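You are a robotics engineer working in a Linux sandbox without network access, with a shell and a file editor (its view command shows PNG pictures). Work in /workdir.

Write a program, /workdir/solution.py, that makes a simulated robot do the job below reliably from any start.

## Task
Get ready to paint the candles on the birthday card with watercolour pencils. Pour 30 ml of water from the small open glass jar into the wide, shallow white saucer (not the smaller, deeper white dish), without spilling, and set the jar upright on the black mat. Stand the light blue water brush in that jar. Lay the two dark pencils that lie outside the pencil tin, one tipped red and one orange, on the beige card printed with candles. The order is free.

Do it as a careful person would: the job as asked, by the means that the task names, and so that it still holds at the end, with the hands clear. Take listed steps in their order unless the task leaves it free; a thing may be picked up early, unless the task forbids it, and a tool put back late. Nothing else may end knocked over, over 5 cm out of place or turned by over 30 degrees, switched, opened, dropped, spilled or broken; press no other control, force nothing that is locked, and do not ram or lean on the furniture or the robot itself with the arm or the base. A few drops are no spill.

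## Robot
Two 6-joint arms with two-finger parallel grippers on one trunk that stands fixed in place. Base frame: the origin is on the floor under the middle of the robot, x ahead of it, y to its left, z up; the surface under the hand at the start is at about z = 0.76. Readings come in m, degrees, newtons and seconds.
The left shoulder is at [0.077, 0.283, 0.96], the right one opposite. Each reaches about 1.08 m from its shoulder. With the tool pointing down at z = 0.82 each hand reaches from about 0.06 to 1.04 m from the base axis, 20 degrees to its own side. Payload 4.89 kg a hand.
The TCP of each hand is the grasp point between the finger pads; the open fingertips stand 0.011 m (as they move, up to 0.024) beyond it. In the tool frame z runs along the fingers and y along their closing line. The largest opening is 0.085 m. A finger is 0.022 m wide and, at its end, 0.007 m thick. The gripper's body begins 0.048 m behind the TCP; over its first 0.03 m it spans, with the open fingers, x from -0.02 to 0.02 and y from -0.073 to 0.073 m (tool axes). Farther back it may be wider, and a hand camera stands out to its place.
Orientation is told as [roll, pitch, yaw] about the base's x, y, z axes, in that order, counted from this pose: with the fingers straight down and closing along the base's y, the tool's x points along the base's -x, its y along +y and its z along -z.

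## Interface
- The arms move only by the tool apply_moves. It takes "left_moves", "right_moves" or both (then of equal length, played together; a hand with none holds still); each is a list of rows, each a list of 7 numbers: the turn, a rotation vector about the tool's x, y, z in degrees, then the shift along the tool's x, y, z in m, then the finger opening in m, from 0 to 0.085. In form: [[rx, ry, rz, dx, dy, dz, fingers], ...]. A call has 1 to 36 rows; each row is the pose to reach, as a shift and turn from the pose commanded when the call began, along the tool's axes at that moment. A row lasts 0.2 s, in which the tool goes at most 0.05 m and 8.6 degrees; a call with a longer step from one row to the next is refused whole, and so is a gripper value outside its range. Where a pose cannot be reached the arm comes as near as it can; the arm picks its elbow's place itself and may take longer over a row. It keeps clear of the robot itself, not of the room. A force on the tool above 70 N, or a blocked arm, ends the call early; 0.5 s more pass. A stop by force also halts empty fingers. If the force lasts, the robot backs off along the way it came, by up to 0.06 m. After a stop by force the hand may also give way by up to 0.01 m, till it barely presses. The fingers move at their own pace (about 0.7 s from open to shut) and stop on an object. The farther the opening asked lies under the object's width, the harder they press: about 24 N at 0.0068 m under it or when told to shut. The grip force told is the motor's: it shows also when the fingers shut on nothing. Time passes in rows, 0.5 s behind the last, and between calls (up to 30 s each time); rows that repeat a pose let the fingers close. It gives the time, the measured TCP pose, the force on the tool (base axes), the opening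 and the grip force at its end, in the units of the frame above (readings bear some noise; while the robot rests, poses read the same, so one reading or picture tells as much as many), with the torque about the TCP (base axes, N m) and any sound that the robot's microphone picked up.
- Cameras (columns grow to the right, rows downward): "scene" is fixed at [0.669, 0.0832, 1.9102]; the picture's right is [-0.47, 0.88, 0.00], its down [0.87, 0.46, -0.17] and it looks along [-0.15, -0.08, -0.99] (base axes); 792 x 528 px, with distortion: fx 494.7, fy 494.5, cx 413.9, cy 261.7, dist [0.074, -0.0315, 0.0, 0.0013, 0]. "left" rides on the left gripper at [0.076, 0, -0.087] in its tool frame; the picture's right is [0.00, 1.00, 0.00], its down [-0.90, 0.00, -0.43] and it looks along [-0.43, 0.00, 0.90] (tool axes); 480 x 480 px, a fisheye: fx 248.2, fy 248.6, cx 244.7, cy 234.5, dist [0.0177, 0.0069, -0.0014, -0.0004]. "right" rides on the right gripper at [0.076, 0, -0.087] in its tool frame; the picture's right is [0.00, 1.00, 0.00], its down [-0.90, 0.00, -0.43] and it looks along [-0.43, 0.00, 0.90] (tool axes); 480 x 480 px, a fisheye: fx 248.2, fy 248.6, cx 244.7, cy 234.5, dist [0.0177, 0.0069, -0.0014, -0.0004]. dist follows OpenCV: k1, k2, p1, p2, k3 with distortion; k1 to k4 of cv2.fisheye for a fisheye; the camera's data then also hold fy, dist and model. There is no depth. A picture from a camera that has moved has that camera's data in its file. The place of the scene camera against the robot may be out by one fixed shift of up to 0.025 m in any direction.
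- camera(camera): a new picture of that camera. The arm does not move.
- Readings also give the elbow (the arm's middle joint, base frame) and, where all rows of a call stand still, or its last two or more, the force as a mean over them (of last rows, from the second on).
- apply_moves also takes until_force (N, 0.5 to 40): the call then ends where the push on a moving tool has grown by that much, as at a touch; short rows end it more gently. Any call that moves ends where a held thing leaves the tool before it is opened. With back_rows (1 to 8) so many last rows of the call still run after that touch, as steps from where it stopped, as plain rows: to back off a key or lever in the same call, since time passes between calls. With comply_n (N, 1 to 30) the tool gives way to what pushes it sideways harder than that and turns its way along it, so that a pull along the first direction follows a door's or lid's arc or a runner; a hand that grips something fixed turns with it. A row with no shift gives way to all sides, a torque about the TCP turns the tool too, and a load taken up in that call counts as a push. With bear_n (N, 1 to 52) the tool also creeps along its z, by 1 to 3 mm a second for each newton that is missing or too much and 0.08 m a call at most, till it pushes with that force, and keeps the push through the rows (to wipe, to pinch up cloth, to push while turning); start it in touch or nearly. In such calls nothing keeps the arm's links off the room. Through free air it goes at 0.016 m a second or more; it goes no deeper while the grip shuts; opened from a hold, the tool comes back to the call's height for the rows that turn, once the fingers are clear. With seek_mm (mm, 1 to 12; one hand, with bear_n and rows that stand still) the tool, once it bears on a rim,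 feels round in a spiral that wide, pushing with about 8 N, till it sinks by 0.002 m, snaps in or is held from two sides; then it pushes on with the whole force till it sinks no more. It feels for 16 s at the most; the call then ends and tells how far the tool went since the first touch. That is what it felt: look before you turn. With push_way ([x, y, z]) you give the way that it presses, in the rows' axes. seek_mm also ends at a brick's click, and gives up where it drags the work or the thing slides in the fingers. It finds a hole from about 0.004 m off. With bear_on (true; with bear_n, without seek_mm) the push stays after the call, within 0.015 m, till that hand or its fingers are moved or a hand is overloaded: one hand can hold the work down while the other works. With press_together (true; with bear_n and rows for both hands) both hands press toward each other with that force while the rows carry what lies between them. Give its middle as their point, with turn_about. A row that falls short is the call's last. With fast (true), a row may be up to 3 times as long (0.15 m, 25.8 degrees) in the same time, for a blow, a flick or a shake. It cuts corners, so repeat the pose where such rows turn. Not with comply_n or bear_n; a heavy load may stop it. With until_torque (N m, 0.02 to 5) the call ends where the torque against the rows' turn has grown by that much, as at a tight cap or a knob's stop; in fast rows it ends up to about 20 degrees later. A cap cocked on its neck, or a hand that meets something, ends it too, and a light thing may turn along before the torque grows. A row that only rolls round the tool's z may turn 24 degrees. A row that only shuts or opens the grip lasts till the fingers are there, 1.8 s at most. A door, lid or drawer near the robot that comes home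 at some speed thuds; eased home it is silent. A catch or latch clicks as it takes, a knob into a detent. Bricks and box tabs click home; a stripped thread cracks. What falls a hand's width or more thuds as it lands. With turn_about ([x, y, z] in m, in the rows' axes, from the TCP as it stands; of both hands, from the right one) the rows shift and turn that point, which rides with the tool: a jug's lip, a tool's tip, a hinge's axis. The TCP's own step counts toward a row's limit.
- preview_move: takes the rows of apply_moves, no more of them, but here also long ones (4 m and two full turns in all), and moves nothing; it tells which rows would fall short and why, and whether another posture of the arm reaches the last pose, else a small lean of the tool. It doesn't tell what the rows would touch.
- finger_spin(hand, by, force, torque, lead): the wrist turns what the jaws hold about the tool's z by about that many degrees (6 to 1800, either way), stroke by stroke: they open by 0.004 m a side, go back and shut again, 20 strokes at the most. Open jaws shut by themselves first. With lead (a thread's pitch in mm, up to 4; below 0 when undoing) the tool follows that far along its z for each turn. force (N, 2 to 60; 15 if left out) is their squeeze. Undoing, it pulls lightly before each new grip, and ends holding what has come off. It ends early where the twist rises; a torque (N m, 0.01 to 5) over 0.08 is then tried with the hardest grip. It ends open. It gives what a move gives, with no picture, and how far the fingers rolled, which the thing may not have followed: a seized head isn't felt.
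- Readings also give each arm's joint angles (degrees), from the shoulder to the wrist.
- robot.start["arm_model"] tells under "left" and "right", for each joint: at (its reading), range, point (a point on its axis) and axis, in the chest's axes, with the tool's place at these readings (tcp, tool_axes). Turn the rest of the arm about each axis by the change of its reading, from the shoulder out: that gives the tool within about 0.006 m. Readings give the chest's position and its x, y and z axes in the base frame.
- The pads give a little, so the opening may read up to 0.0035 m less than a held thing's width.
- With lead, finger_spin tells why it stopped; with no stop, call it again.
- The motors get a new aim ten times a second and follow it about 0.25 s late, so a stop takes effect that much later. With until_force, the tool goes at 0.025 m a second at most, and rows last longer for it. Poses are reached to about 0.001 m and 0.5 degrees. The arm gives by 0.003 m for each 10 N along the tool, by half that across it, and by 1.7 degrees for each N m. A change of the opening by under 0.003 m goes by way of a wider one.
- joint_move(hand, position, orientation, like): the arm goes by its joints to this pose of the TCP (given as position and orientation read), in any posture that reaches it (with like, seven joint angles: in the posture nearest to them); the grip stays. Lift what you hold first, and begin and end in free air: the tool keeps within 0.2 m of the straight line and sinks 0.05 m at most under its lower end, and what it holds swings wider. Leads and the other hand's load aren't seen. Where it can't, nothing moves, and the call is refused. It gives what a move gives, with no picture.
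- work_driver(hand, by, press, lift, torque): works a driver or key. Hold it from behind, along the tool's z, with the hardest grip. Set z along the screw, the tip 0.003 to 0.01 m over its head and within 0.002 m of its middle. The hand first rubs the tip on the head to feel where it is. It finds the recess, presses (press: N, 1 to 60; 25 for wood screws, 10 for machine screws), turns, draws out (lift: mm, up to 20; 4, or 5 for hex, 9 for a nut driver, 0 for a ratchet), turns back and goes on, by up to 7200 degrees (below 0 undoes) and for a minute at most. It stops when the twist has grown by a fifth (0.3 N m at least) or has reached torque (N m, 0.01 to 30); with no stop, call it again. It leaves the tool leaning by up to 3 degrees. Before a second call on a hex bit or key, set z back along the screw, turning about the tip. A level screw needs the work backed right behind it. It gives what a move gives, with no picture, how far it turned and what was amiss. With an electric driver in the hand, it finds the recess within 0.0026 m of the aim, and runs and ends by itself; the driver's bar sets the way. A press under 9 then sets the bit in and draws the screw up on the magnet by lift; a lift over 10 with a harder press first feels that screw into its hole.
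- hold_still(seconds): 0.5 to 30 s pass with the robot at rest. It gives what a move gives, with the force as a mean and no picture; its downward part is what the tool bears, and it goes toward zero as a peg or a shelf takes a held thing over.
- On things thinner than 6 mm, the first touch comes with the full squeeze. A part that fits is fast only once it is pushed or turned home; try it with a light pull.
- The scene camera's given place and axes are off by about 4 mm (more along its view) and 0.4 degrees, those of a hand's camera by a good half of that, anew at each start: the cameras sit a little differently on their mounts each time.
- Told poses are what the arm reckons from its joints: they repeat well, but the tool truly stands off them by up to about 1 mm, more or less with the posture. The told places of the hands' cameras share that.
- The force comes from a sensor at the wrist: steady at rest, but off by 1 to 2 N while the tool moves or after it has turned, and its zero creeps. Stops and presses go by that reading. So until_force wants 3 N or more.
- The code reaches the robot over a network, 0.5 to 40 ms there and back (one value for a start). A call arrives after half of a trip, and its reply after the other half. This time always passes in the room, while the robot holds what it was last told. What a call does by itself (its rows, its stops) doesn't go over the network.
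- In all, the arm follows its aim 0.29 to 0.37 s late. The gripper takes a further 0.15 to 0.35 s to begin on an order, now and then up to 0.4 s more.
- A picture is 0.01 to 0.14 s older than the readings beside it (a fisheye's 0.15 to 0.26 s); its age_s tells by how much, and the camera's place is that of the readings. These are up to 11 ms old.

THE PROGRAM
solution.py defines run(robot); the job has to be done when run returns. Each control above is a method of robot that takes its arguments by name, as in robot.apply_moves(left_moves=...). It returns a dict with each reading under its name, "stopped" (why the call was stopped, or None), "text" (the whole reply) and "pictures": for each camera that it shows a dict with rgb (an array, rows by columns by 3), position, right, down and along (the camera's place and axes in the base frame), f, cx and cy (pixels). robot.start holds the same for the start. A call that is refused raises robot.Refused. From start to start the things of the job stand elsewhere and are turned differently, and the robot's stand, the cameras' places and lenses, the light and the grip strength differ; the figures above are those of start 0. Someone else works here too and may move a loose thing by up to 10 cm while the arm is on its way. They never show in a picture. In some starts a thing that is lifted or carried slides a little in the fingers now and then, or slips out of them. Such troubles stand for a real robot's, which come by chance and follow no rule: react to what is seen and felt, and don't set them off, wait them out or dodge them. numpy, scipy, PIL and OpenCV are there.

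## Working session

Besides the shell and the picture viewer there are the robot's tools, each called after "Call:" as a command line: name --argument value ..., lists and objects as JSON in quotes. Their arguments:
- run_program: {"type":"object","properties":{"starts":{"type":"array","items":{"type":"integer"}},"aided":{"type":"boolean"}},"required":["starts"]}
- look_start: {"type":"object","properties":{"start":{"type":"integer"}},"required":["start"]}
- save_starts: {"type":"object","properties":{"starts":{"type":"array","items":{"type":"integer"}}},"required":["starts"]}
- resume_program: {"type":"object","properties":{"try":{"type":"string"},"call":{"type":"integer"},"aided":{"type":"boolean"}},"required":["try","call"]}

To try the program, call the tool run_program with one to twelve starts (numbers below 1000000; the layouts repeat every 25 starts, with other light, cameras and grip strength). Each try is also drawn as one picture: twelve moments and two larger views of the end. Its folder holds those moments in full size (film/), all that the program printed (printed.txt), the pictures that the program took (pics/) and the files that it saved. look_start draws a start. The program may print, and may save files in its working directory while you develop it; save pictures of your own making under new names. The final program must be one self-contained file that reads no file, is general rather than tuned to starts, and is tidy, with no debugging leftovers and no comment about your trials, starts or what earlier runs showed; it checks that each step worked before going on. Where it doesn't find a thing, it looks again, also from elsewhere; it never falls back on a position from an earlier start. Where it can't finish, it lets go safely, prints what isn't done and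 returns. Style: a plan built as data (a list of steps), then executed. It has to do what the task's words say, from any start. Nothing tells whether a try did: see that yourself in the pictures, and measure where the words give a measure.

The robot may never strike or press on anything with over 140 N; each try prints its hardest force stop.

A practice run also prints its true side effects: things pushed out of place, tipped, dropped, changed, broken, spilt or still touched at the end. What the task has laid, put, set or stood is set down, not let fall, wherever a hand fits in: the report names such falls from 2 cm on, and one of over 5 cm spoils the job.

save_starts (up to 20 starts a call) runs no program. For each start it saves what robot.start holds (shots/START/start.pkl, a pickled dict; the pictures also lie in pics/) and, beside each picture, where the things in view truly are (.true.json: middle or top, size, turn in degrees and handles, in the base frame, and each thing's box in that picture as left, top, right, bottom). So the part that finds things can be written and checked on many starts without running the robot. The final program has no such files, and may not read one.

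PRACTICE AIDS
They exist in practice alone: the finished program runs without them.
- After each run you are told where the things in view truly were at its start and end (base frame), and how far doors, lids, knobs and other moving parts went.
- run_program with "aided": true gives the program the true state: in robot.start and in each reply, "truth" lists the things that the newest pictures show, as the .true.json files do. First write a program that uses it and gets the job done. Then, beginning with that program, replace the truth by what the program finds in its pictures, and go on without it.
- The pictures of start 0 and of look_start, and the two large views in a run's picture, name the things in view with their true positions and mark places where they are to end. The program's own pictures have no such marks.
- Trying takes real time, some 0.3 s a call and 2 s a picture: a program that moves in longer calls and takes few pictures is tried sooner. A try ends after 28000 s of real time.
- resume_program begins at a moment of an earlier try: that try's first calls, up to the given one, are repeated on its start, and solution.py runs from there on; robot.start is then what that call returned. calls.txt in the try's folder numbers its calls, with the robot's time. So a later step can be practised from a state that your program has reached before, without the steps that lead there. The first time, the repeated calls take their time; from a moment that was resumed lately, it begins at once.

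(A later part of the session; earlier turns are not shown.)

```bash
cd /workdir/dev && cat p1b_find.py
```

```text
# --------------------------------------------------------------------------------------- finders
# Each takes a view and an area ((x from, to), (y from, to)) and returns sightings, the best first.

def outline_score(view, outline, margins, measure, least):
    """Scores places by how the tones just inside outline(0) differ from those just outside."""
    inner, outer = (np.vstack([outline(side * margin) for margin in margins]) for side in (-1, 1))

    def score(places):
        thing, ground = view.probe(inner, places), view.probe(outer, places)
        return share(measure(thing, ground), thing.seen & ground.seen, least)
    return score


def rectangle(size, z, margin):
    parts, (length, width) = np.linspace(-0.45, 0.45, 8), size
    return np.vstack([grid(parts * length, [-width / 2 - margin, width / 2 + margin], [z]),
                      grid([-length / 2 - margin, length / 2 + margin], parts * width, [z])])


def find_outline(view, outline, measure, places, cell, spin, floor, least=0.6):
    rough = search(outline_score(view, outline, [cell], measure, least), places, [cell / 2, cell / 2, spin])
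    fine = search(outline_score(view, outline, [cell, cell / 2, 0.0015], measure, least),
                  np.array([[*s.at, s.angle] for s in rough]), [cell / 2, cell / 2, spin])
    return [s._replace(angle=wrap(s.angle, 180)) for s in fine if s.score > floor]


def find_mat(view, area):
    def dark_on_wood(mat, wood):
        return ramp(wood.warmth - mat.warmth, 0.05, 0.2) * ramp(wood.light - mat.light, 0.1, 0.5)

    return find_outline(view, partial(rectangle, MAT_SIZE, MAT_Z), dark_on_wood,
                        spots(area, 0.02, np.arange(-24, 25, 4)), 0.02, 2, floor=0.55)


def find_card(view, area, least=0.6):
    def beige_on_mat(card, mat):
        beige = ramp(card.warmth - card.redness, 0.04, 0.08) * ramp(card.redness, 0.16, 0.11)
        return beige * ramp(card.light - mat.light, 0.1, 0.4)

    return find_outline(view, partial(rectangle, CARD_SIZE, CARD_Z), beige_on_mat,
                        spots(area, 0.015, np.arange(0, 180, 9)), 0.012, 3, 0.65, least)


def find_saucer(view, area, least=0.6):
    """Told from the smaller dish by the size of its white rim."""
    def rim(margin):
        return rings([(SAUCER_RADIUS + margin, TABLE_Z + SAUCER_HEIGHT)], np.arange(0, 360, 7.5))

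    def white_on_table(china, table):
        bluer = (china.light - china.warmth) - (table.light - table.warmth)
        return ramp(bluer, 0.1, 0.35) * ramp(np.abs(china.warmth - china.redness), 0.2, 0.14)

    return find_outline(view, rim, white_on_table, spots(area, 0.005, [0]), 0.005, 0, 0.7, least)


def clear_spots(view, mat):
    """Points of the mat, each with its distance from all that is not bare, ruled mat."""
    cell, (length, width) = 0.002, MAT_SIZE
    x, y = np.mgrid[-length / 2:length / 2:cell, -width / 2:width / 2:cell]
    points = np.dstack([x, y, 0 * x]) @ turn(mat.angle).T + point(mat.at, MAT_Z)
    tones = view.sample(points)
    ground = ndimage.gaussian_filter(ndimage.grey_opening(tones.light, 4), 1)
    lines = tones.light - ndimage.gaussian_filter(tones.light, 3)
    ruling = np.minimum(*(np.abs(ndimage.gaussian_filter(lines * np.exp(2j * np.pi * w / MAT_RULING), 9))
                          for w in (x, y)))
    margin = (np.abs(x) > length / 2 - 0.035) | (np.abs(y) > width / 2 - 0.035)
    bare = (ruling > 0.25 * np.percentile(ruling, 85)) | margin
    bare &= (ground < np.percentile(ground, 95) - 0.6) & tones.seen
    bare &= np.abs(ndimage.gaussian_filter(tones.warmth, 1.5)) < 0.25
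    room = cell * ndimage.distance_transform_edt(np.pad(bare, 1))[1:-1, 1:-1]
    return points[::3, ::3, :2].reshape(-1, 2), room[::3, ::3].ravel()


def rod_score(view, stretches, flank):
    """Scores rods (x, y, heading, z, slope) by stretches of (points along it, measure, weight).
    A measure compares the tones on the rod's middle line with those at one side of it."""
    def score(rods):
        x, y, angle, z, slope = rods.T[..., None]
        (cos, sin), (run, rise), total = heading(angle), heading(slope), 1.0
        for along, measure, weight in stretches:
            middle, left, right = (
                view.sample(np.dstack([x + cos * run * along - sin * side, y + sin * run * along + cos * side,
                                       z + rise * along])) for side in (0, flank, -flank))
            values = np.minimum(measure(middle, left), measure(middle, right))
            total = total * (1 - weight + weight * share(values, middle.seen & left.seen & right.seen))
        return total
    return score


def marks(view, area, z, radius, measure, floor):
    """The places where measure(tones) stands out most from its surroundings."""
    x, y = np.meshgrid(*(np.arange(low - 0.09, high + 0.09, 0.002) for low, high in area), indexing="ij")
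    tones = view.sample(np.dstack([x, y, np.full_like(x, z)]))
    size = 2 * round(radius / 0.002) + 1
    height = ndimage.white_tophat(ndimage.gaussian_filter(measure(tones), size / 8), 2 * size) * tones.seen
    top = (height == ndimage.maximum_filter(height, size)) & (height > floor)
    return np.column_stack([x[top], y[top]])[np.argsort(-height[top])[:60]]


def swung_about(pivots, along, step, z):
    """Level rods at all headings whose point at along lies on one of the pivots."""
    index, offset, angle, z, slope = grid(range(len(pivots)), along, np.arange(0, 360, step), [z], [0]).T
    return np.column_stack([pivots[index.astype(int)] - (offset * heading(angle)).T, angle, z, slope])


def distinct(sightings, area, floor):
    """The good sightings within the area, the best first, each thing once."""
    kept = []
    for new in sorted(sightings, key=lambda sighting: -sighting.score):
        inside = all(low <= value <= high for value, (low, high) in zip(new.at, area))
        if inside and new.score > floor and all(distance(new.at, old.at) > 0.015 for old in kept):
            kept.append(new)
    return kept


def lies_in_tin(view, pencil):
    """Whether a row of dark pencils with vivid caps lies alongside this one."""
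    place, sides = [*pencil.at, pencil.angle], np.arange(-28, 29) * 0.002
    caps = view.probe(grid([0.079], sides, [CARD_Z + 0.002]), place)
    bodies = view.probe(grid(np.linspace(-0.06, 0.06, 13), sides, [CARD_Z + 0.002]), place)
    light = bodies.light.reshape(13, -1).mean(0)
    pencils = ((caps.redness > 0.3) | (caps.warmth < -0.25) | ~caps.seen)[0] & (light < light[28] + 0.4)
    return max(pencils[sides > 0.007].mean(), pencils[sides < -0.007].mean()) > 0.3


def find_pencils(view, area):
    """Lone dark pencils with a red or orange cap; the heading points to the cap."""
    def darker(pencil, ground):
        return np.tanh(np.maximum(ground.light - pencil.light, 0) / 0.4) * ramp(pencil.redness, 0.3, 0.2)

    def redder(cap, ground):
        return np.tanh(np.maximum(cap.redness - np.maximum(ground.redness, 0.1), 0) / 0.2)

    def bare(cone, _):
        return ramp(cone.warmth, 0.1, 0.3)

    z = TABLE_Z + 0.005
    stretches = [(np.linspace(-0.066, 0.066, 23), darker, 1.0), (np.linspace(0.076, 0.082, 3), redder, 0.9),
                 (np.linspace(-0.077, -0.073, 2), bare, 0.4)]
    caps = marks(view, area, z, 0.006, lambda tones: tones.redness, 0.1)
    found = search(rod_score(view, stretches, 0.009), swung_about(caps, [0.079], 2, z),
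                   [0.002, 0.002, 1.5, 0, 0], count=6, spacing=0.015)
    return [pencil for pencil in distinct(found, area, floor=0.35) if not lies_in_tin(view, pencil)]


def brush_score(view, origin):
    """Scores rods whose given point lies origin from the butt: a blue barrel, then a white ferrule."""
    def bluer(barrel, ground):
        return np.tanh(np.maximum(np.minimum(ground.warmth, 0) - barrel.warmth, 0) / 0.25)

    def white(ferrule, ground):
        return ramp(np.abs(ferrule.warmth), 0.3, 0.15) * np.tanh(np.abs(ferrule.light - ground.light) / 0.3)

    return rod_score(view, [(np.linspace(0.003, 0.1, 17) - origin, bluer, 1.0),
                            (np.linspace(0.105, 0.13, 7) - origin, white, 0.35)], 0.014)


def find_brush(view, area):
    """The brush lying flat; the heading points from the butt to the bristles."""
    z = MAT_Z + BRUSH_WIDTH / 2
    blues = marks(view, area, z, 0.01, lambda tones: -np.minimum(tones.warmth, 0), 0.12)
    found = search(brush_score(view, BRUSH_LENGTH / 2), swung_about(blues, np.arange(-0.065, 0.02, 0.01), 6, z),
                   [0.004, 0.004, 3, 0, 0], count=4, spacing=0.01)
    return distinct(found, area, floor=0.8)


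def brush_in_hand(view, pinch):
    """How far the held brush has slid toward its butt, and how steeply it really slopes."""
    slide, sink, slope = grid(np.arange(-0.012, 0.03, 0.001), [-0.004, 0, 0.004], np.arange(-10, 70) - pinch.pitch).T
    scores = []
    for swing, aside in product((-4, -2, 0, 2, 4), (-0.001, 0.001)):
        run, rise = heading(slope)
        origins = np.column_stack([-slide * run, aside + 0 * run, sink - slide * rise]) @ turn(pinch.yaw).T + pinch.at
        rods = np.column_stack([origins[:, :2], pinch.yaw + swing + 0 * run, origins[:, 2], slope])
        scores.append(brush_score(view, BRUSH_HOLD)(rods))
    best = np.argmax(np.max(scores, axis=0))
    return slide[best], slope[best], np.max(scores)


def brush_stands(view, jar):
    """How well the picture shows the brush leaning out of the jar, its butt on the jar's floor."""
    angle, aside, back, slope = grid(np.arange(0, 360, 3), [-0.008, -0.004, 0, 0.004, 0.008], [0.022, 0.027, 0.032],
                                     [37, 40, 43, 46]).T
    butts = jar.at + (aside * heading(angle + 90) - back * heading(angle)).T
    return brush_score(view, 0.0)(np.column_stack([butts, angle, MAT_Z + 0.0125 + 0 * back, slope])).max()


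JAR_RINGS = [*product((0.0305, 0.0335, 0.0365), (0.051, 0.047, 0.043, 0.039, 0.035)), (0.0365, 0.031)]


def ring_score(view, profile, step, evenness):
    """Scores places by how closely the picture's edges run along these circles round them."""
    light = cv2.GaussianBlur(view.tones[..., 0], (0, 0), 0.7)
    gx, gy = cv2.Scharr(light, -1, 1, 0) / 32, cv2.Scharr(light, -1, 0, 1) / 32
    xx, yy, xy = (cv2.GaussianBlur(part, (0, 0), 0.8) for part in (gx * gx, gy * gy, gx * gy))
    edges = np.dstack([yy - xx, -2 * xy]) * (view.tones[..., 3] / (xx + yy + 0.02 ** 2))[..., None]
    shape = rings(profile, np.arange(0, 360, step)).reshape(len(profile), -1, 3) + [0, 0, MAT_Z]

    def score(places):
        u, v = view.pixels(shape + (places * [1, 1, 0])[:, None, None])
        du, dv = (np.roll(w, -1, axis=-1) - np.roll(w, 1, axis=-1) for w in (u, v))
        u, v, du, dv = (w.reshape(len(places), -1) for w in (u, v, du, dv))
        cos, sin = cv2.split(cv2.remap(edges, u, v, cv2.INTER_LINEAR))
        ways = np.exp(2j * np.arctan2(dv, du))
        ways -= ways.mean(-1, keepdims=True)        # so that parallel stripes score nothing
        sectors = (cos * ways.real + sin * ways.imag).reshape(len(places), len(profile), 12, -1).mean((1, 3))
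        return sectors.mean(-1) - evenness * sectors.std(-1)
    return score


def glassiness(view, at):
    """From 0 to 1: whether the neck of a jar there is colourless and full of fine glints."""
    light, patch = cv2.GaussianBlur(view.tones[..., 0], (0, 0), 0.6), np.ones((5, 5), np.uint8)
    glints = cv2.morphologyEx(light, cv2.MORPH_CLOSE, patch) - cv2.morphologyEx(light, cv2.MORPH_OPEN, patch)
    neck = rings(JAR_RINGS, np.arange(0, 360, 5))[None] + point(at, MAT_Z)
    return (ramp(np.median(view.read(glints, neck)), 0.03, 0.07)
            * ramp(np.median(view.sample(neck).warmth), 0.32, 0.22))


def find_jar(view, area):
    """The clear jar shows as many edges that all run round one upright axis."""
    rough, fine = ring_score(view, JAR_RINGS[::3], 10, 1.0), ring_score(view, JAR_RINGS, 3, 0.0)
    found = []
    for jar in search(rough, spots(area, 0.005, [0]), [0.002, 0.002, 0], count=5):
        at = search(fine, spots(around(jar.at, 0.006), 0.001, [0]), [0.0005, 0.0005, 0], count=1)[0].at
        found.append(Sighting(at, 0.0, jar.score * glassiness(view, at)))
    return distinct(found, area, floor=0.25)
```

```bash
cd /workdir/dev && cat p1c_jar.py p2_arm.py
```

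```text
# The arcs that show on the jar from close by: radius and height in mm, from what angle to what angle
# on either side of the point nearest to the camera, and how bright (dark, if negative).
JAR_ARCS = [(31.8, 4.5, 0, 25, 2), (34.0, 4.7, 0, 22, -1), (33.0, 4.7, 30, 48, 1),              # foot
            (36.0, 9.5, 60, 75, 1), (36.5, 21.5, 62, 78, 1),                                    # wall
            (37.0, 31.3, 58, 80, 1), (37.5, 32.3, 0, 55, 1), (36.0, 32.5, 72, 88, 1),           # shoulder
            (35.7, 38.5, 0, 35, -1), (34.6, 39.8, 0, 55, 1), (36.0, 42.5, 55, 72, 1),           # neck
            (36.5, 44.8, 0, 45, 2), (36.0, 45.8, 0, 45, -2), (35.5, 46.6, 0, 45, 1),            # near rim
            (36.8, 44.8, 58, 80, 1), (34.0, 45.5, 58, 75, -1), (36.0, 48.0, 65, 85, 1),         # its sides
            (30.0, 43.6, 120, 180, -2), (33.0, 45.5, 115, 180, 1), (32.5, 39.7, 130, 180, 1)]   # far rim
NEAR_RIM = np.array([-0.036, 0, 0.046])


def jar_in_hand(view, guess, may_swing):
    """The Seat of the held jar, sought first near the guess, and how well the picture matches it."""
    light = np.ascontiguousarray(view.tones[..., 0])
    lines = np.tanh((cv2.GaussianBlur(light, (0, 0), 0.8) - cv2.GaussianBlur(light, (0, 0), 2.5)) / 0.06)
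    shape = np.vstack([rings([(radius, z)], 180 + np.outer([1, -1], np.linspace(start, end, 9)[1::2]).ravel())
                       for radius, z, start, end, _ in JAR_ARCS]) / 1000 - NEAR_RIM
    weights = np.repeat([arc[-1] for arc in JAR_ARCS], 8)
    hand = view.tool_axes @ TOOL_DOWN
    eye = (view.eye - view.tcp) @ hand

    def placed(fits):
        """A fit is the near rim's distance and dip from the camera, its y, a pitch and a roll."""
        far, dip, y, pitch, roll = fits.T
        ahead, below = far * heading(dip)
        axes = Rotation.from_euler("YX", np.column_stack([-pitch, roll]), degrees=True).as_matrix()
        return np.column_stack([eye[0] + ahead, y, eye[2] - below]), axes

    def feet(fits):
        rims, axes = placed(fits)
        return Rotation.from_euler("Y", fits[:, 3:4], degrees=True).apply(rims - axes @ NEAR_RIM)

    def score(fits, some=slice(None)):
        rims, axes = placed(fits)
        points = (view.tcp + rims @ hand.T)[:, None] + shape[some] @ (hand @ axes).transpose(0, 2, 1)
        return view.read(lines, points) @ weights[some] / np.abs(weights[some]).sum()

    def best_of(fits, count):
        scores = np.concatenate([score(part, slice(0, None, 3)) for part in np.array_split(fits, 30)])
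        steps = [0.001, 0.15, 0.0005, float(may_swing), 1]
        return max((refine(score, start, steps, 3) for start in fits[np.argsort(-scores)[:count]]),
                   key=lambda found: found[1])

    def pitches(reach, step):
        return guess.pitch + (np.arange(-reach, reach + 1, step) if may_swing else np.zeros(1))

    x, y, z = turn(0, -guess.pitch) @ (guess.foot + NEAR_RIM) - eye
    fit, match = best_of(grid(np.hypot(x, z) + np.arange(-3, 4) * 0.0015, bearing([x, -z]) + np.arange(-9, 10) * 0.3,
                              y + eye[1] + np.arange(-2, 3) * 0.001, pitches(2, 1), [guess.roll]), 4)
    if match < 0.6:
        fits = grid(np.arange(0.05, 0.12, 0.002), np.arange(28, 68, 0.35), [0], pitches(14, 2), [guess.roll])
        between_fingers = np.all(np.abs(feet(fits) - [0, 0, -0.042]) < 0.025, axis=1)
        far_fit, far_match = best_of(fits[between_fingers], 25)
        if far_match > max(match + 0.03, 0.49):
            fit, match = far_fit, far_match
    return Seat(feet(fit[None])[0], fit[3], fit[4]), match


def saucer_past_jar(view, jar, area):
    """Finds the saucer by what the held, upright jar leaves in sight of its rim."""
    view.hide(rings([(0.031, 0), (0.038, 0.008), (0.039, JAR_HEIGHT + 0.002)], np.arange(0, 360, 10)) + jar.at)
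    return distinct(find_saucer(view, area, least=0.3), area, floor=0.78)


def pool_radius(view, saucer):
    """The radius of the bluish pool in the saucer; 0 if there is none."""
    circle = rings([(1, 0)], np.arange(0, 360, 3))

    def score(pools):
        middles = np.column_stack([pools[:, :2], np.full(len(pools), TABLE_Z + 0.0115)])[:, None]
        water, china = (view.sample(middles + circle * (pools[:, 2, None, None] + side)) for side in (-0.001, 0.001))
        return np.tanh((china.warmth + china.redness - water.warmth - water.redness) / 0.15).mean(-1)

    pools = spots(around(saucer.at, 0.003), 0.001, np.arange(0.03, 0.05, 0.001))
    pool, match = refine(score, pools[np.argmax(score(pools))], [0.0005] * 3)
    return pool[2] if match > 0.25 else 0.0


# ------------------------------------------------------------------------------------------ arms

OPEN = 0.085
FINGERTIP = 0.024           # how far nearly shut fingertips stand beyond the TCP
TRAVEL_Z = 0.93             # an empty hand crosses the work area above this height


class Arm:
    """One arm with its gripper and camera, moved through poses in the base frame."""

    HAND, WRIST, SIDESTEP, SPAN = 0.242, 0.1, 0.134, 0.813

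    def __init__(self, robot, side):
        self.robot, self.side = robot, side
        self.sign = 1 if side == "left" else -1
        self.base = np.add(robot.start["chest position"], robot.start["arm_model"][side]["point"][0])
        self.rest = Pose(np.array([0.38, 0.52 * self.sign, 1.06]), 0.0, 0.0)
        self.reading = robot.start
        self.opening = OPEN
        self.pose = Pose(None, 0.0, 0.0)
        self.camera_offset, self.white_balance = np.zeros(3), np.ones(3)
        self._adopt_reading(1.0)

    @property
    def gap(self):
        return self.reading[self.side + "_finger_gap"]

    def measured(self):
        angles = self.reading[self.side + "_orientation"]
        axes = Rotation.from_euler("xyz", angles, degrees=True).as_matrix() @ TOOL_DOWN
        return np.array(self.reading[self.side + "_position"]), axes

    def _adopt_reading(self, share):
        """Rows count from the commanded pose; draws the record of it toward the measured one."""
        at, axes = self.measured()
        if share == 1.0:
            self.at, self.axes = at, axes
            yaw = self.pose.yaw + wrap(bearing(axes[:, 1]) - 90 - self.pose.yaw)
            self.pose = Pose(at, yaw, bearing([-axes[2, 2], axes[2, 0]]))
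        else:
            error = Rotation.from_matrix(axes @ self.axes.T).as_rotvec()
            self.axes = Rotation.from_rotvec(share * error).as_matrix() @ self.axes
            self.at = self.at + share * (at - self.at)

    def facing(self, xy):
        """The yaw at which the hand points along the arm when it is over xy."""
        way = np.subtract(xy[:2], self.base[:2])
        sidestep = min(1.0, self.SIDESTEP / np.linalg.norm(way))
        return bearing(way) + self.sign * np.degrees(np.arcsin(sidestep))

    def strain(self, *poses):
        """How awkward the worst of these poses is: about 0 to 1, infinite if out of reach."""
        worst = 0.0
        for pose in poses:
            up = turn(pose.yaw, pose.pitch)[:, 2]
            wrist = pose.at + self.HAND * up
            facing = self.facing(wrist)
            across = point(heading(facing + 90), 0)
            link = np.cross(across, up)
            forearm_end = wrist - self.WRIST * link / np.linalg.norm(link)
            way = forearm_end - self.base
            stretch = np.linalg.norm(way - across * (way @ across))
            ahead = way[:2] @ heading(facing)
            roll = abs(pose.yaw - facing)
            if stretch > self.SPAN or ahead < 0.1 or roll > 160 or forearm_end[2] < TABLE_Z + 0.125:
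                return np.inf
            worst = max(worst, (stretch - 0.78) / 0.033, (0.25 - ahead) / 0.15, (roll - 110) / 50)
        return worst

    def follow(self, poses, opening=None, **options):
        """Goes through the poses, one a row. Returns why it stopped early, or None."""
        self.opening = self.opening if opening is None else opening
        calls = -(-len(poses) // 36)
        for part in np.array_split(np.arange(len(poses)), calls):
            rows = []
            for index in part:
                pose = poses[index]
                axes = turn(pose.yaw, pose.pitch) @ TOOL_DOWN
                spin = Rotation.from_matrix(self.axes.T @ axes).as_rotvec(degrees=True)
                rows.append(np.r_[spin, self.axes.T @ (pose.at - self.at), self.opening].tolist())
            self.reading = self.robot.apply_moves(**{self.side + "_moves": rows}, **options)
            self.pose, self.at, self.axes = pose, pose.at, axes
            if self.reading["stopped"]:
                self._adopt_reading(1.0)
                return self.reading["stopped"]
            if any("out of reach" in key for key in self.reading):
                self._adopt_reading(1.0)
                if distance(self.at, pose.at) > 0.004:
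                    return "out of reach"
            elif distance(self.measured()[0], pose.at) > 0.012:
                self._adopt_reading(1.0)
                return "off its way"
            elif pose.at[2] > TABLE_Z + 0.04:
                self._adopt_reading(0.3)
        return None

    def line(self, goal, pace, spin, ease=True):
        """Rows from here to goal, of at most pace metres and spin degrees each."""
        start = self.pose
        steps = max(distance(start.at, goal.at) / pace,
                    np.hypot(goal.yaw - start.yaw, goal.pitch - start.pitch) / spin)
        count = max(1, int(np.ceil(steps * (np.pi / 2 if ease else 1))))
        shares = np.arange(1, count + 1) / count
        if ease:
            shares = (1 - np.cos(np.pi * shares)) / 2
        return [between(start, goal, share) for share in shares]

    def move(self, goal, opening=None, pace=0.046, spin=8.0):
        stopped = self.follow(self.line(goal, pace, spin), opening)
        if stopped:
            raise Trouble(f"the {self.side} hand did not get there: {stopped}")

    def feel(self, goal, force=5.0, pace=0.003):
        """Creeps toward goal. Returns True if something was touched on the way."""
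        return bool(self.follow(self.line(goal, pace, 3.0, ease=False), until_force=force))

    def grip(self, opening):
        self.follow([self.pose], opening)
        return self.gap

    def travel(self, goal):
        """Takes the empty hand to goal, over the top of whatever stands between."""
        if distance(self.pose.at[:2], goal.at[:2]) > 0.06 or abs(self.pose.yaw - goal.yaw) > 30:
            for end in (self.pose, goal):
                if end.at[2] < TRAVEL_Z - 0.005:
                    self.move(self.within_reach(end._replace(at=point(end.at, TRAVEL_Z))))
        self.move(goal, OPEN)

    def within_reach(self, pose):
        """The pose itself, or one shifted along the arm as far as it takes to reach it."""
        inward = point(-heading(self.facing(pose.at)), 0)
        options = [pose._replace(at=pose.at + way * shift * inward)
                   for shift in np.arange(0, 0.2, 0.01) for way in (1, -1)]
        return next((option for option in options if self.strain(option) < np.inf), pose)

    def park(self):
        if distance(self.pose.at, self.rest.at) > 0.01:
            self.travel(self.rest)

    def look(self):
        return View(self.robot.camera(camera=self.side)["pictures"][self.side], self)
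```

```bash
cd /workdir/dev && cat p3_desk.py
```

```text
# ------------------------------------------------------------------------------------- the table

WORK_AREA = [(0.15, 1.15), (-0.55, 0.75)]
MAT_AREA = [(0.55, 1.1), (-0.1, 0.45)]      # where the middle of the mat may be
LOOKOUTS = {"left": [(0.62, 0.18, 1.14, -20), (0.80, 0.18, 1.06, -25), (0.47, 0.36, 1.10, 0)],
            "right": [(0.62, -0.13, 1.14, -20), (0.80, -0.05, 1.06, -25), (0.47, -0.1, 1.10, 0)]}
LOOKOUT_SHIFTS = [(0, 0, 0), (0.05, 0.1, -0.06), (-0.05, -0.1, -0.06)]


def inside(xy, sheet, size, margin=0.0):
    """Whether xy lies on a rectangular sheet, at least margin from its edges."""
    offset = point(xy[:2] - sheet.at, 0) @ turn(sheet.angle)
    return bool(np.all(np.abs(offset[:2]) < np.divide(size, 2) - margin))


def cheapest(options, what):
    """Of (cost, choice) pairs, the choice that costs least."""
    cost, choice = min(options, key=lambda option: option[0], default=(np.inf, None))
    if cost == np.inf:
        raise Trouble(f"no way to {what}")
    return choice


class Desk:
    """The two arms, and what they have seen of the table and done to it."""

    def __init__(self, robot):
        self.robot = robot
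        self.arms = [Arm(robot, "left"), Arm(robot, "right")]
        self.known = {}             # the latest sighting of each thing
        self.surveys = 0
        self.spots = []             # clear places on the mat for the jar, the best first
        self.hold = None            # a JarHold while the jar is in a hand
        self.lug_yaws = []          # yaws of a hand at which it met the jar's wire lugs ...
        self.clear_yaws = []        # ... and at which it did not
        self.kept = JAR_ML          # ml left in the jar by the farthest tilt so far
        self.poured = 0.0           # ml seen in the saucer
        self.pencils = []           # other sightings of loose pencils
        self.laid = []              # the pencils seen on the card

    def use(self, arm):
        for other in self.arms:
            if other is not arm:
                other.park()
        return arm

    def survey(self):
        """Looks over the whole table, each time from somewhat different places."""
        views = []
        for arm in self.arms:
            for *at, pitch in LOOKOUTS[arm.side]:
                pose = Pose(np.add(at, LOOKOUT_SHIFTS[self.surveys % len(LOOKOUT_SHIFTS)]), 0.0, pitch)
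                self.use(arm).travel(arm.within_reach(pose))
                views.append(arm.look())
            if not self.surveys:
                arm.camera_offset, arm.white_balance = camera_shift(views[-3:-1]), colour_gains(views[-3])
                for view in views[-3:]:
                    view.calibrate(arm)
        self.surveys += 1
        if "mat" not in self.known and not self.sight("mat", views, MAT_AREA):
            return
        on_mat = [(middle - size / 2, middle + size / 2) for middle, size in zip(self.known["mat"].at, MAT_SIZE)]
        for name in ("card", "jar", "brush"):
            self.sight(name, views, on_mat) or self.sight(name, views, WORK_AREA)
        self.sight("saucer", views, WORK_AREA)
        self.pencils = [pencil for view in views for pencil in self.loose_pencils(view, WORK_AREA)]
        self.next_pencil()
        if not self.spots:
            self.choose_spots(views[0])

    def choose_spots(self, view):
        places, room = clear_spots(view, self.known["mat"])
        near = self.known.get("saucer", self.known["mat"]).at
        cost = places[:, 0] + 0.3 * np.linalg.norm(places - near, axis=1) - 4 * np.minimum(room, 0.07)
        for index in np.argsort(cost):
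            if room[index] > 0.055 and all(distance(places[index], spot) > 0.09 for spot in self.spots):
                self.spots.append(places[index])

    def sight(self, name, views, area=None):
        """Looks for a thing in pictures, by default near its last place. Returns it, or None."""
        finder = {"mat": find_mat, "card": find_card, "saucer": find_saucer, "jar": find_jar,
                  "brush": find_brush, "pencil": self.loose_pencils}[name]
        last = self.known.pop(name, None)
        found = [thing for view in views for thing in finder(view, area or around(last.at, 0.12))]
        if found:
            found.sort(key=lambda thing: -thing.score)
            best = [thing for thing in found if thing.score > 0.8 * found[0].score]
            self.known[name] = found[0] if area else min(best, key=lambda thing: distance(thing.at, last.at))
        return self.known.get(name)

    def next_pencil(self):
        """Turns to the likeliest of the pencils from the last survey that have not been tried."""
        self.known.pop("pencil", None)
        if self.pencils:
            best = self.known["pencil"] = max(self.pencils, key=lambda pencil: pencil.score)
            self.pencils = [pencil for pencil in self.pencils if distance(pencil.at, best.at) > 0.02]

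    def loose_pencils(self, view, area):
        return [pencil for pencil in find_pencils(view, area) if not self.on_card(pencil)]

    def on_card(self, pencil):
        ends = [pencil.at + way * PENCIL_LENGTH / 2 * heading(pencil.angle) for way in (1, -1)]
        return "card" in self.known and all(inside(end, self.known["card"], CARD_SIZE) for end in ends)

    def surface(self, xy):
        return MAT_Z if inside(xy, self.where("mat"), MAT_SIZE, -0.015) else TABLE_Z

    def where(self, name):
        """The thing as last seen; if it is lost, the table is searched for it."""
        for _ in LOOKOUT_SHIFTS:
            if name not in self.known:
                self.survey()
        if name not in self.known:
            raise Trouble(f"the {name} is not to be found")
        return self.known[name]

    def look_at(self, xy, height=TRAVEL_Z, swing=0):
        """Takes a hand over xy and returns its picture."""
        options = []
        for arm, pitch, back in product(self.arms, (-25, -10), np.arange(0, 0.3, 0.02)):
            yaw = arm.facing(xy) + swing
            pose = Pose(point(xy - back * heading(yaw), height), yaw, pitch)
            detour = distance(arm.pose.at, pose.at) + (distance(arm.pose.at, arm.rest.at) < 0.01) * 0.3
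            options.append((0.3 * arm.strain(pose) + 10 * back + (pitch + 25) / 50 + detour, (arm, pose)))
        arm, pose = cheapest(options, "look there")
        self.use(arm).travel(pose)
        return arm.look()

    def inspect(self, name, height=TRAVEL_Z):
        """Looks at a thing from close by, wherever it is now. Returns it and the picture."""
        for swing in (0, 30, -30):
            view = self.look_at(self.where(name).at, height, swing)
            if self.sight(name, [view]):
                return self.known[name], view
        raise Trouble(f"the {name} cannot be made out from close by")

    def approach(self, name, plan, heights):
        """Brings a hand down over a thing in stages and aims anew from a picture at each.
        plan(sighting) gives the arm and its grasp. Returns them."""
        for _ in range(4):
            thing = self.where(name)
            arm, grasp = plan(thing)
            for height in heights:
                self.use(arm).travel(arm.within_reach(raised(grasp, height)))
                last, thing = thing, self.sight(name, [arm.look()])
                if not thing or distance(thing.at, last.at) > 0.012 or abs(wrap(thing.angle - last.angle, 180)) > 10:
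                    break
                grasp = Pose(grasp.at + point(thing.at - last.at, 0), grasp.yaw + wrap(thing.angle - last.angle, 180),
                             grasp.pitch)
            else:
                return arm, grasp
        raise Trouble(f"the {name} is never where it was last seen")
```

```bash
cd /workdir/dev && cat p4_jar.py
```

```text
# --------------------------------------------------------------------------------------- the jar

POUR_ML, POUR_TOLERANCE = 30.0, 4.0
JAR_ML = 70.0               # what the jar is taken to hold until the saucer tells otherwise
JAR_KEEPS = [(24, 59), (30.5, 55), (40, 50), (47, 46), (72, 32)]    # (ml, the tilt that leaves them in)
SAUCER_HOLDS = [(0.032, 0), (0.0408, 23), (0.044, 33), (0.047, 44)] # (pool's radius, ml)
JAR_GRIP = 0.022            # height of the TCP over the jar's foot, about that of its centre of mass
JAR_HOVER = 0.053           # from the grasp up to where the fingers are clear of the rim
JAR_CARRY_Z = MAT_Z + 0.023
POUR_PITCH = -25            # of the hand on the upright jar; its camera then sees into the mouth
STEEPEST_PITCH = -44


class JarHold:
    """The jar in a hand. A jar's Pose is that of the middle of its foot, with its tilt as the pitch."""

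    def __init__(self, arm, firm):
        self.arm, self.first_yaw = arm, arm.pose.yaw
        self.firm = firm            # whether the jar sits well enough to pour with
        self.seat = Seat(np.array([0, 0, MAT_Z - arm.pose.at[2]]), arm.pose.pitch, 0.0)

    @property
    def pose(self):
        hand = self.arm.pose
        tilt = hand.pitch - self.seat.pitch
        return Pose(hand.at + turn(hand.yaw, tilt) @ self.seat.foot, hand.yaw, tilt)

    def hand(self, jar):
        return jar_hand(jar, self.seat.pitch, self.seat.foot)

    def move(self, jar, pace=0.02, spin=5.0):
        """Takes the jar to a pose, then looks how it sits in the fingers. Returns the picture."""
        self.arm.move(self.hand(jar), pace=pace, spin=spin)
        return self.check()

    def check(self):
        if self.arm.gap < 0.06:
            raise Trouble("the jar has slipped out of the fingers")
        view = self.arm.look()
        rim_in_sight = self.seat.pitch > POUR_PITCH - 7
        seat, match = jar_in_hand(view, self.seat, may_swing=rim_in_sight)
        if match < 0.45:        # it has probably slid down to its rim, unless the view is poor anyway
            seat = self.seat._replace(foot=point(self.seat.foot, -0.048)) if rim_in_sight else self.seat
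        slid, swung = distance(seat.foot, self.seat.foot), abs(seat.pitch - self.seat.pitch)
        if slid > 0.003 or swung > 0.8:
            self.seat = between(self.seat, seat, 1.0 if slid > 0.005 or swung > 2 else 0.5)
        self.firm &= distance(seat.foot, [0, 0, -JAR_GRIP]) < 0.012 and -7 < seat.pitch - POUR_PITCH < 10
        return view

    def carry(self, xy, yaw):
        """Carries the jar upright and low, in short legs. Returns the last picture."""
        goal = Pose(point(xy, JAR_CARRY_Z), yaw, 0.0)
        for _ in range(50):
            jar = self.pose
            if jar.at[2] < JAR_CARRY_Z - 0.004 or abs(jar.pitch) > 4:
                self.move(Pose(point(jar.at, JAR_CARRY_Z), jar.yaw, 0.0), pace=0.008, spin=3)
                continue
            legs = np.ceil(max(distance(jar.at, goal.at) / 0.045, abs(jar.yaw - yaw) / 25, 1))
            view = self.move(between(jar, goal, 1 / legs)._replace(pitch=0.0))
            if distance(self.pose.at, goal.at) < 0.005:
                return view
        raise Trouble("the jar does not stay put in the fingers")


def jar_hand(jar, pitch, foot=(0, 0, -JAR_GRIP)):
    return Pose(jar.at - turn(jar.yaw, jar.pitch) @ foot, jar.yaw, max(pitch + jar.pitch, STEEPEST_PITCH - 1))


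def pouring(saucer, yaw, tilt):
    """The jar's pose with its lip over the saucer's middle and its foot just clear of the rim."""
    lip = point(saucer, JAR_CARRY_Z + JAR_HEIGHT * np.cos(np.radians(tilt)))
    return Pose(lip - turn(yaw, tilt) @ [JAR_RADIUS, 0, JAR_HEIGHT], yaw, tilt)


def pour_options(arm, saucer):
    yaws = [(abs(swing) / 60, arm.facing(saucer) + swing) for swing in range(-60, 61, 15)]
    return [(cost + arm.strain(*(jar_hand(pouring(saucer, yaw, tilt), POUR_PITCH) for tilt in (0, 30, 58))), yaw)
            for cost, yaw in yaws]


def stand_options(arm, xy, pitch, yaws=range(-60, 61, 5)):
    """Costs of the yaws at which the arm might take or leave an upright jar at xy."""
    grasps = [jar_hand(Pose(point(xy, MAT_Z), yaw, 0), pitch) for yaw in yaws]
    return [(arm.strain(grasp, raised(grasp, JAR_HOVER)) + abs(grasp.yaw - arm.facing(xy)) / 60, grasp.yaw)
            for grasp in grasps]


def plan_jar_grasp(desk, jar):
    """Prefers a grasp to pour with; failing that, one to fetch the jar nearer with."""
    options = []
    for arm, pitch in product(desk.arms, (POUR_PITCH, -32, -38, STEEPEST_PITCH)):
        onward = min(stand_options(arm, desk.spots[0], pitch))[0] + (POUR_PITCH - pitch) / 20
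        onward += min(min(pour_options(arm, desk.known["saucer"].at))[0], 5) if pitch == POUR_PITCH else 5
        for cost, yaw in stand_options(arm, jar.at, pitch):
            cost += sum(10 * ramp(abs(wrap(yaw - lug, 180)), 65, 20) for lug in desk.lug_yaws)
            cost += min((ramp(abs(wrap(yaw - clear, 180)), 0, 20) for clear in desk.clear_yaws), default=0)
            options.append((cost + onward, (arm, jar_hand(Pose(point(jar.at, MAT_Z), yaw, 0), pitch))))
    return cheapest(options, "reach the jar")


def take_jar(desk):
    """Grips the jar, if possible by its bare glass. Two wire lugs stand out from its neck; they are
    felt as a touch on the way down or as too wide a grip, and the hand then tries another side."""
    desk.where("saucer")
    for _ in range(4):
        arm, grasp = desk.approach("jar", partial(plan_jar_grasp, desk), [0.15, 0.09])
        arm.move(raised(grasp, JAR_HOVER - 0.003))
        touched = arm.feel(grasp)
        if touched:
            arm.move(raised(arm.pose, 0.002))
        if arm.grip(0) < 0.066:
            raise Trouble("the fingers missed the jar")
        clean = not touched and arm.gap < 2 * JAR_RADIUS + 0.002
        (desk.clear_yaws if clean else desk.lug_yaws).append(grasp.yaw)
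        other_side = plan_jar_grasp(desk, desk.known["jar"])[1].yaw
        if clean or any(abs(wrap(other_side - lug, 180)) < 30 for lug in desk.lug_yaws):
            desk.hold = JarHold(arm, firm=clean and grasp.pitch == POUR_PITCH)
            return
        release(arm, OPEN, JAR_HOVER)
    raise Trouble("the fingers meet the jar's lugs from every side")


def set_jar_down(desk):
    """Stands the jar on a clear spot of the mat."""
    if not desk.hold:
        take_jar(desk)
    hold, arm = desk.hold, desk.hold.arm
    for spot in desk.spots:
        cost, yaw = min(stand_options(arm, spot, hold.seat.pitch))
        if cost == np.inf:
            continue
        hold.carry(spot, yaw)
        arm.feel(arm.pose._replace(at=point(arm.pose.at, MAT_Z + JAR_GRIP - 0.005)), pace=0.002)
        if hold.pose.at[2] < MAT_Z + 0.006 or not hold.firm:
            release_jar(desk)
            return
    raise Trouble("no spot on the mat is clear for the jar")


def release_jar(desk):
    hold, desk.hold = desk.hold, None
    swing = hold.arm.pose.yaw - hold.first_yaw
    desk.lug_yaws, desk.clear_yaws = ([yaw + swing for yaw in yaws] for yaws in (desk.lug_yaws, desk.clear_yaws))
    desk.known["jar"] = Sighting(hold.pose.at[:2], 0.0, 0.0)
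    release(hold.arm, OPEN, JAR_HOVER)


def tip_jar(desk, saucer, yaw):
    """Tips the jar, ever more slowly, to the tilt at which it keeps all but the missing water."""
    hold, (amounts, tilts) = desk.hold, np.transpose(JAR_KEEPS)
    water = desk.kept + desk.poured if desk.poured else JAR_ML
    target = np.interp(water - POUR_ML, amounts, tilts)
    for _ in range(14):
        missing = target - hold.pose.pitch
        if missing < 0.6 or not hold.firm:
            break
        stride = missing if missing < 6 else min(missing / 2, 15)
        hold.move(pouring(saucer, yaw, hold.pose.pitch + stride), pace=0.005, spin=stride / 8)
        if stride == missing and hold.pose.pitch < target + 1:
            desk.robot.hold_still(seconds=3)
            hold.check()
        desk.kept = min(desk.kept, np.interp(-hold.pose.pitch, -tilts, amounts))
    for tilt, spin in zip(hold.pose.pitch * np.array([0.9, 0.65, 0.33, 0]), (1, 2, 3, 3)):
        hold.move(pouring(saucer, yaw, tilt), pace=0.005, spin=spin)


def pour_water(desk):
    take_jar(desk)
    hold = desk.hold
    for _ in range(3):
        saucer = desk.known["saucer"]
        cost, yaw = min(pour_options(hold.arm, saucer.at))
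        if cost == np.inf or not hold.firm:
            break
        view = hold.carry(saucer.at - 0.01 * heading(yaw), yaw)
        seen = saucer_past_jar(view, hold.pose, around(saucer.at, 0.12))
        if not seen:
            break
        desk.known["saucer"] = seen[0]
        if distance(seen[0].at, saucer.at) < 0.009:
            tip_jar(desk, saucer.at, yaw)
            break
    set_jar_down(desk)


def water_is_poured(desk):
    saucer, view = desk.inspect("saucer")
    desk.poured = np.interp(pool_radius(view, saucer), *np.transpose(SAUCER_HOLDS))
    return desk.poured > POUR_ML - POUR_TOLERANCE


def jar_is_on_mat(desk):
    jar, _ = desk.inspect("jar")
    return (inside(jar.at, desk.where("mat"), MAT_SIZE, JAR_RADIUS)
            and not inside(jar.at, desk.where("card"), CARD_SIZE, -JAR_RADIUS))
```

```bash
cd /workdir/dev && cat p5_rods.py p6_plan.py hook.py
```

```text
# ----------------------------------------------------------------------------- pencils and brush

PENCIL_LIFT = 0.036         # clears all that lies on the table but the jar
BRUSH_LIFT = 0.065          # clears the jar too
BRUSH_SLOPE = 40            # of the brush as it rests on the jar's floor and rim
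BRUSH_SEAT = 0.0195         # from the TCP to the axis of the held brush


def fingertips_at(tips):
    """The hand's pose when the lowest edges of its nearly shut fingertips are at this pose."""
    lift = 0.011 * abs(np.sin(np.radians(tips.pitch)))
    return tips._replace(at=tips.at + [0, 0, lift] + FINGERTIP * turn(tips.yaw, tips.pitch)[:, 2])


def pinch(arm, grasp, width, squeeze, lift):
    """Picks a thin thing up from the table with the fingertips."""
    arm.move(raised(grasp, 0.02), width + 0.016)
    arm.grip(width + 0.016)
    if arm.feel(grasp):
        if arm.pose.at[2] > grasp.at[2] + 0.004:
            raise Trouble("something is in the way of the fingers")
        arm.move(raised(arm.pose, 0.001))
    arm.grip(squeeze)
    ensure_held(arm, width)
    arm.move(raised(grasp, lift), pace=0.015)
    ensure_held(arm, width)


def ensure_held(arm, width):
    if not max(width - 0.004, arm.opening + 0.0015) < arm.gap < width + 0.005:
        raise Trouble("the fingers do not hold what they should")


def release(arm, opening, rise):
    arm.grip(opening)
    arm.move(arm.within_reach(raised(arm.pose, rise)), pace=0.02)


def lanes(card):
    """Where the pencils may lie on the card, with the cost of lying off its middle."""
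    return [(abs(aside) * 20, card.at + aside * heading(card.angle + 90)) for aside in (-0.02, 0.02, -0.045, 0.045)]


def lay_options(desk, arm, grasp, laid):
    """Costs of the poses at which the pencil taken at grasp could be let go on the card."""
    card, options = desk.known["card"], []
    for (cost, lane), flip in product(lanes(card), (-180, 0, 180)):
        if all(abs((lane - other.at) @ heading(other.angle + 90)) > 0.028 for other in laid):
            pose = fingertips_at(Pose(point(lane, CARD_Z + 0.0025), card.angle + flip, grasp.pitch))
            options.append((cost + arm.strain(pose, raised(pose, 0.05)) + abs(pose.yaw - grasp.yaw) / 300, pose))
    return options


def plan_pencil_grasp(desk, laid, pencil):
    options = []
    desk.where("card")
    for arm, flip, pitch in product(desk.arms, (-360, -180, 0, 180, 360), (0, -10, -20, -30)):
        grasp = fingertips_at(Pose(point(pencil.at, desk.surface(pencil.at) + 0.0005), pencil.angle + flip, pitch))
        cost = arm.strain(grasp, raised(grasp, 0.05)) - pitch / 15 + distance(arm.base[:2], pencil.at)
        options += [(cost + onward, (arm, grasp)) for onward, _ in lay_options(desk, arm, grasp, laid)]
    return cheapest(options, "take the pencil to the card")


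def way_round(arm, goal, jar):
    """The shortest way, with one bend at most, that keeps a held pencil clear of the jar."""
    options = []
    for x, y, part in grid(*[np.arange(-0.3, 0.31, 0.05)] * 2, [0.5, 0, 1]):
        bend = between(arm.pose, goal, part)._replace(at=(arm.pose.at + goal.at) / 2 + [x, y, 0])
        way = [between(a, b, k / 12) for a, b in ((arm.pose, bend), (bend, goal)) for k in range(1, 13)]
        offsets = np.abs([point(jar.at - pose.at[:2], 0) @ turn(pose.yaw) for pose in way])
        gaps = np.hypot(np.maximum(offsets[:, 0] - PENCIL_LENGTH / 2, 0), offsets[:, 1]) - JAR_RADIUS
        length = distance(arm.pose.at, bend.at) + distance(bend.at, goal.at) + 0.02 * np.hypot(x, y)
        options.append((length + 0.02 * abs(part - 0.5) + 30 * np.maximum(0.035 - gaps, 0).sum(), way))
    for _, way in sorted(options, key=lambda option: option[0]):
        if arm.strain(*way) < np.inf:
            return [way[11], goal]
    raise Trouble("no way to carry the pencil to the card")


def pencils_on_card(desk):
    _, view = desk.inspect("card", height=0.96)
    desk.laid = [pencil for pencil in find_pencils(view, around(desk.known["card"].at, 0.1)) if desk.on_card(pencil)]
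    return len(desk.laid)


def lay_pencil(desk):
    jar = desk.where("jar")
    arm, grasp = desk.approach("pencil", partial(plan_pencil_grasp, desk, desk.laid), [0.13, 0.05])
    pinch(arm, grasp, PENCIL_WIDTH, 0.0, PENCIL_LIFT)
    desk.next_pencil()
    for _ in range(3):
        card, goal = desk.known["card"], cheapest(lay_options(desk, arm, arm.pose, desk.laid), "reach the card")
        for pose in way_round(arm, goal._replace(at=point(goal.at, arm.pose.at[2])), jar):
            arm.move(pose, pace=0.03)
            ensure_held(arm, PENCIL_WIDTH)
        seen = find_card(arm.look(), around(card.at, 0.12), least=0.25)
        if not seen or distance(seen[0].at, card.at) < 0.012:
            break
        desk.known["card"] = seen[0]
    arm.feel(goal)
    release(arm, PENCIL_WIDTH + 0.016, 0.04)


def brush_hand(butt, yaw, slope, hold=BRUSH_HOLD, droop=0.0):
    """The hand's pose that puts the brush's butt there; droop is how it hangs in the fingers."""
    pitch = droop - slope
    return Pose(butt + turn(yaw, -slope)[:, 0] * hold + turn(yaw, pitch)[:, 2] * BRUSH_SEAT, yaw, pitch)


def brush_way_in(jar, yaw, *seat):
    """The hand's poses with the brush over the jar, inside it, and leaning on its floor and rim."""
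    butts = [(-0.011, JAR_HEIGHT + 0.018), (-0.011, JAR_FLOOR + 0.022), (-0.0265, JAR_FLOOR + 0.005)]
    return [brush_hand(point(jar.at + ahead * heading(yaw), MAT_Z + up), yaw, BRUSH_SLOPE, *seat) for ahead, up in butts]


def lean_options(desk, arm, yaw):
    """Costs of the headings in which the brush could lean out of the jar, best away from the card."""
    jar, options = desk.known["jar"], []
    for lean in arm.facing(jar.at) + np.arange(-120, 121, 15):
        over_card = ramp(abs(wrap(lean - bearing(desk.known["card"].at - jar.at))), 90, 0)
        options.append((arm.strain(*brush_way_in(jar, lean)) + abs(lean - yaw) / 300 + 0.5 * over_card, lean))
    return options


def plan_brush_grasp(desk, brush):
    butt = point(brush.at - BRUSH_LENGTH / 2 * heading(brush.angle), desk.surface(brush.at) + BRUSH_WIDTH / 2)
    options = []
    desk.where("jar"), desk.where("card")
    for arm, flip in product(desk.arms, (-360, 0, 360)):
        grasp = brush_hand(butt, brush.angle + flip, 0)
        cost = arm.strain(grasp, raised(grasp, BRUSH_LIFT)) + distance(arm.base[:2], brush.at)
        options.append((cost + min(lean_options(desk, arm, grasp.yaw))[0], (arm, grasp)))
    return cheapest(options, "take the brush to the jar")


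def stand_brush(desk):
    arm, grasp = desk.approach("brush", partial(plan_brush_grasp, desk), [0.13, 0.05])
    pinch(arm, grasp, 0.0155, 0.007, BRUSH_LIFT)
    del desk.known["brush"]
    arm.look()
    for _ in range(3):
        jar = desk.known["jar"]
        over, inside_jar, resting = brush_way_in(jar, cheapest(lean_options(desk, arm, arm.pose.yaw), "reach the jar"))
        arm.move(over, pace=0.02)
        ensure_held(arm, 0.0155)
        seen = desk.sight("jar", [arm.look()])
        if not seen:
            break
        if distance(seen.at, jar.at) < 0.006:
            arm.feel(inside_jar) or arm.feel(resting, pace=0.002)
            arm.grip(0.02)
            arm.grip(0.045)
            arm.move(arm.within_reach(arm.pose._replace(at=arm.pose.at - 0.07 * arm.axes[:, 2])), pace=0.02)
            return
    arm.move(raised(grasp, BRUSH_LIFT), pace=0.02)
    raise Trouble("the jar is no longer under the brush")


def brush_is_in_jar(desk):
    jar, view = desk.inspect("jar", height=0.96)
    return brush_stands(view, jar) > 0.45


# -------------------------------------------------------------------------------------- the plan

ATTEMPTS = 6


def make_plan():
    look = Step("find the mat and a clear spot on it", Desk.survey, lambda desk: bool(desk.spots), [])
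    pour = Step("pour 30 ml of water from the jar into the saucer", pour_water, water_is_poured, [look])
    jar = Step("set the jar upright on the mat", set_jar_down, jar_is_on_mat, [look])
    first = Step("lay the first pencil on the card", lay_pencil, lambda desk: pencils_on_card(desk) >= 1, [look])
    second = Step("lay the second pencil on the card", lay_pencil, lambda desk: pencils_on_card(desk) >= 2, [first])
    brush = Step("stand the water brush in the jar", stand_brush, brush_is_in_jar, [jar])
    return [look, pour, jar, first, second, brush]


def let_go(desk):
    """Sets down whatever a hand still holds and lifts the open hand clear."""
    for arm in desk.arms:
        if arm.opening < OPEN and arm.gap > arm.opening + 0.003:
            arm.feel(fingertips_at(arm.pose._replace(at=point(arm.pose.at + FINGERTIP * arm.axes[:, 2], TABLE_Z))))
        if desk.hold and desk.hold.arm is arm:
            release_jar(desk)
        elif arm.opening < OPEN:
            release(arm, min(arm.gap + 0.016, OPEN), 0.06)
            arm.grip(OPEN)


def attempt(desk, work):
    """Returns what work(desk) does; after trouble it makes the hands safe and returns None."""
    try:
        return work(desk)
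    except (Trouble, desk.robot.Refused) as trouble:
        print(f"Trouble: {trouble}")
        if work is not let_go:
            attempt(desk, let_go)
        return None


def achieve(desk, step):
    """Repeats a step's action until its check passes."""
    for _ in range(ATTEMPTS):
        if attempt(desk, step.check):
            return True
        attempt(desk, step.action)
    return bool(attempt(desk, step.check))


def execute(plan, desk):
    """Works through the plan, then once more to mend what has been disturbed. Returns what is left."""
    undone = []
    for _ in range(2):
        failed, undone = undone, []
        for step in plan:
            if step in failed or any(need in undone for need in step.needs) or not achieve(desk, step):
                undone.append(step)
    return undone


def run(robot):
    desk = Desk(robot)
    undone = execute(make_plan(), desk)
    attempt(desk, lambda desk: desk.use(None))
    for step in undone:
        print(f"Not done: {step.goal}")
    if not undone:
        print(f"Done; about {desk.poured:.0f} ml poured.")


# ---- development hook
import pickle as _pickle, sys as _sys
_META=[]; TRUTH={}; _ST={'n':0,'last':None}
def log(*a):
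    with open('log.txt','a') as f: _b.print('%3d %5.1f %4.0f'%(_ST['n'],_ST['last']['t'],_time.time()-_ST.setdefault('t0',_time.time())),*[np.round(x,4) if isinstance(x,(np.ndarray,float)) else x for x in a],file=f)
class _Spy:
    def __init__(s,robot):
        s._r=robot; s.start=robot.start; s.Refused=robot.Refused; _ST['last']=robot.start; s._note(robot.start)
    def _note(s,rep):
        for t in rep.get('truth') or []:
            if t['name']!='craft mat' or 'top' in t: TRUTH[t['name']]=t
    def __getattr__(s,name):
        def call(**kw):
            rep=getattr(s._r,name)(**kw); _ST['n']+=1; s._note(rep)
            if _ST['n']>globals().get('LIMIT',420): raise SystemExit('too long')
            if 't' in rep: _ST['last']=rep
            if rep.get('stopped'): log('STOP',rep['stopped'][:150],rep.get('left_force'),rep.get('right_force'))
            for k,v in rep.items():
                if any(w in k for w in ('reach','sound','hear','micro','short')): log('NOTE',k,v)
            if name=='camera':
                f=_sys._getframe(); st=[]
                while f and len(st)<9: st.append(f.f_code.co_name); f=f.f_back
                L=_ST['last']; c=kw['camera']
                keep=('water jar','mixing saucer','craft mat','water brush','scarlet pencil','orange pencil','birthday card')
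                _META.append(dict(n=_ST['n'],cam=c,stack=st[2:],tag='/'.join(x for x in st[2:6] if x not in ('attempt','achieve','execute','<lambda>','run')),t=L['t'],fresh=[t['name'] for t in rep.get('truth') or []],truth={k:v for k,v in TRUTH.items() if k in keep},
                    reading={k:v for k,v in L.items() if k.startswith(c+'_')},pic={k:v for k,v in rep['pictures'][c].items() if k!='rgb'}))
                _log_view(_META[-1])
                _pickle.dump(_META,open('meta.pkl','wb'))
            return rep
        return call
def _log_view(m):
    if 'take_jar' in m['stack']: _ST['p0']=None
    if 'check' in m['stack']:
        c=m['cam']; r=m['reading']; T=TRUTH['water jar']; Q=Rotation.from_euler('xyz',r[c+'_orientation'],degrees=True).as_matrix()@TOOL_DOWN
        y,p=bearing(Q[:,1])-90,bearing([-Q[2,2],Q[2,0]])
        if _ST['p0'] is None: _ST['p0']=p
        log('  hold',m['stack'][2],np.round((np.array(T['centre'])-r[c+'_position'])@turn(y,p-_ST['p0'])*1000),'tilt',T['tilt'],'hand %.1f'%(p-_ST['p0']),'gap',r[c+'_finger_gap'],'y%.0f p%.0f'%(y,p))
import builtins as _b,time as _time
def print(*a): log('PRINT',*a); _b.print(*a)
_sight=Desk.sight
def _s(self,name,views,area=None):
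    t=_time.time(); r=_sight(self,name,views,area)
    ns={'mat':['craft mat'],'card':['birthday card'],'saucer':['mixing saucer'],'jar':['water jar'],'brush':['water brush'],'pencil':['scarlet pencil','orange pencil']}[name]
    log('sight',name,len(views),'NONE' if not r else '%s %.0f s%.2f err %.0f'%(np.round(r.at,3),r.angle,r.score,1000*min([distance(r.at,(TRUTH[n].get('centre') or TRUTH[n]['top'])[:2]) for n in ns if n in TRUTH]+[9])),'%.1fs'%(_time.time()-t))
    return r
Desk.sight=_s
_run=run
_jih=jar_in_hand
def jar_in_hand(view,guess):
    s,m=_jih(view,guess)
    if m<0.55 or distance(s.foot,guess.foot)>0.003 or abs(s.pitch-guess.pitch)>1: log('    seat',np.round(s.foot*1000+[0,0,26]),'p%.1f r%.1f m%.2f'%(s.pitch,s.roll,m))
    return s,m
_pr=pool_radius
def pool_radius(v,s):
    r=_pr(v,s)
    if r: log('pool %.2f'%(r*1000))
    return r
_spj=saucer_past_jar
def saucer_past_jar(v,j,a):
    r=_spj(v,j,a); log('sight past', 'NONE' if not r else 's%.2f err %.0f'%(r[0].score,1000*distance(r[0].at,TRUTH['mixing saucer']['centre'][:2]))); return r
def run(robot):
    _run(_Spy(robot))
```

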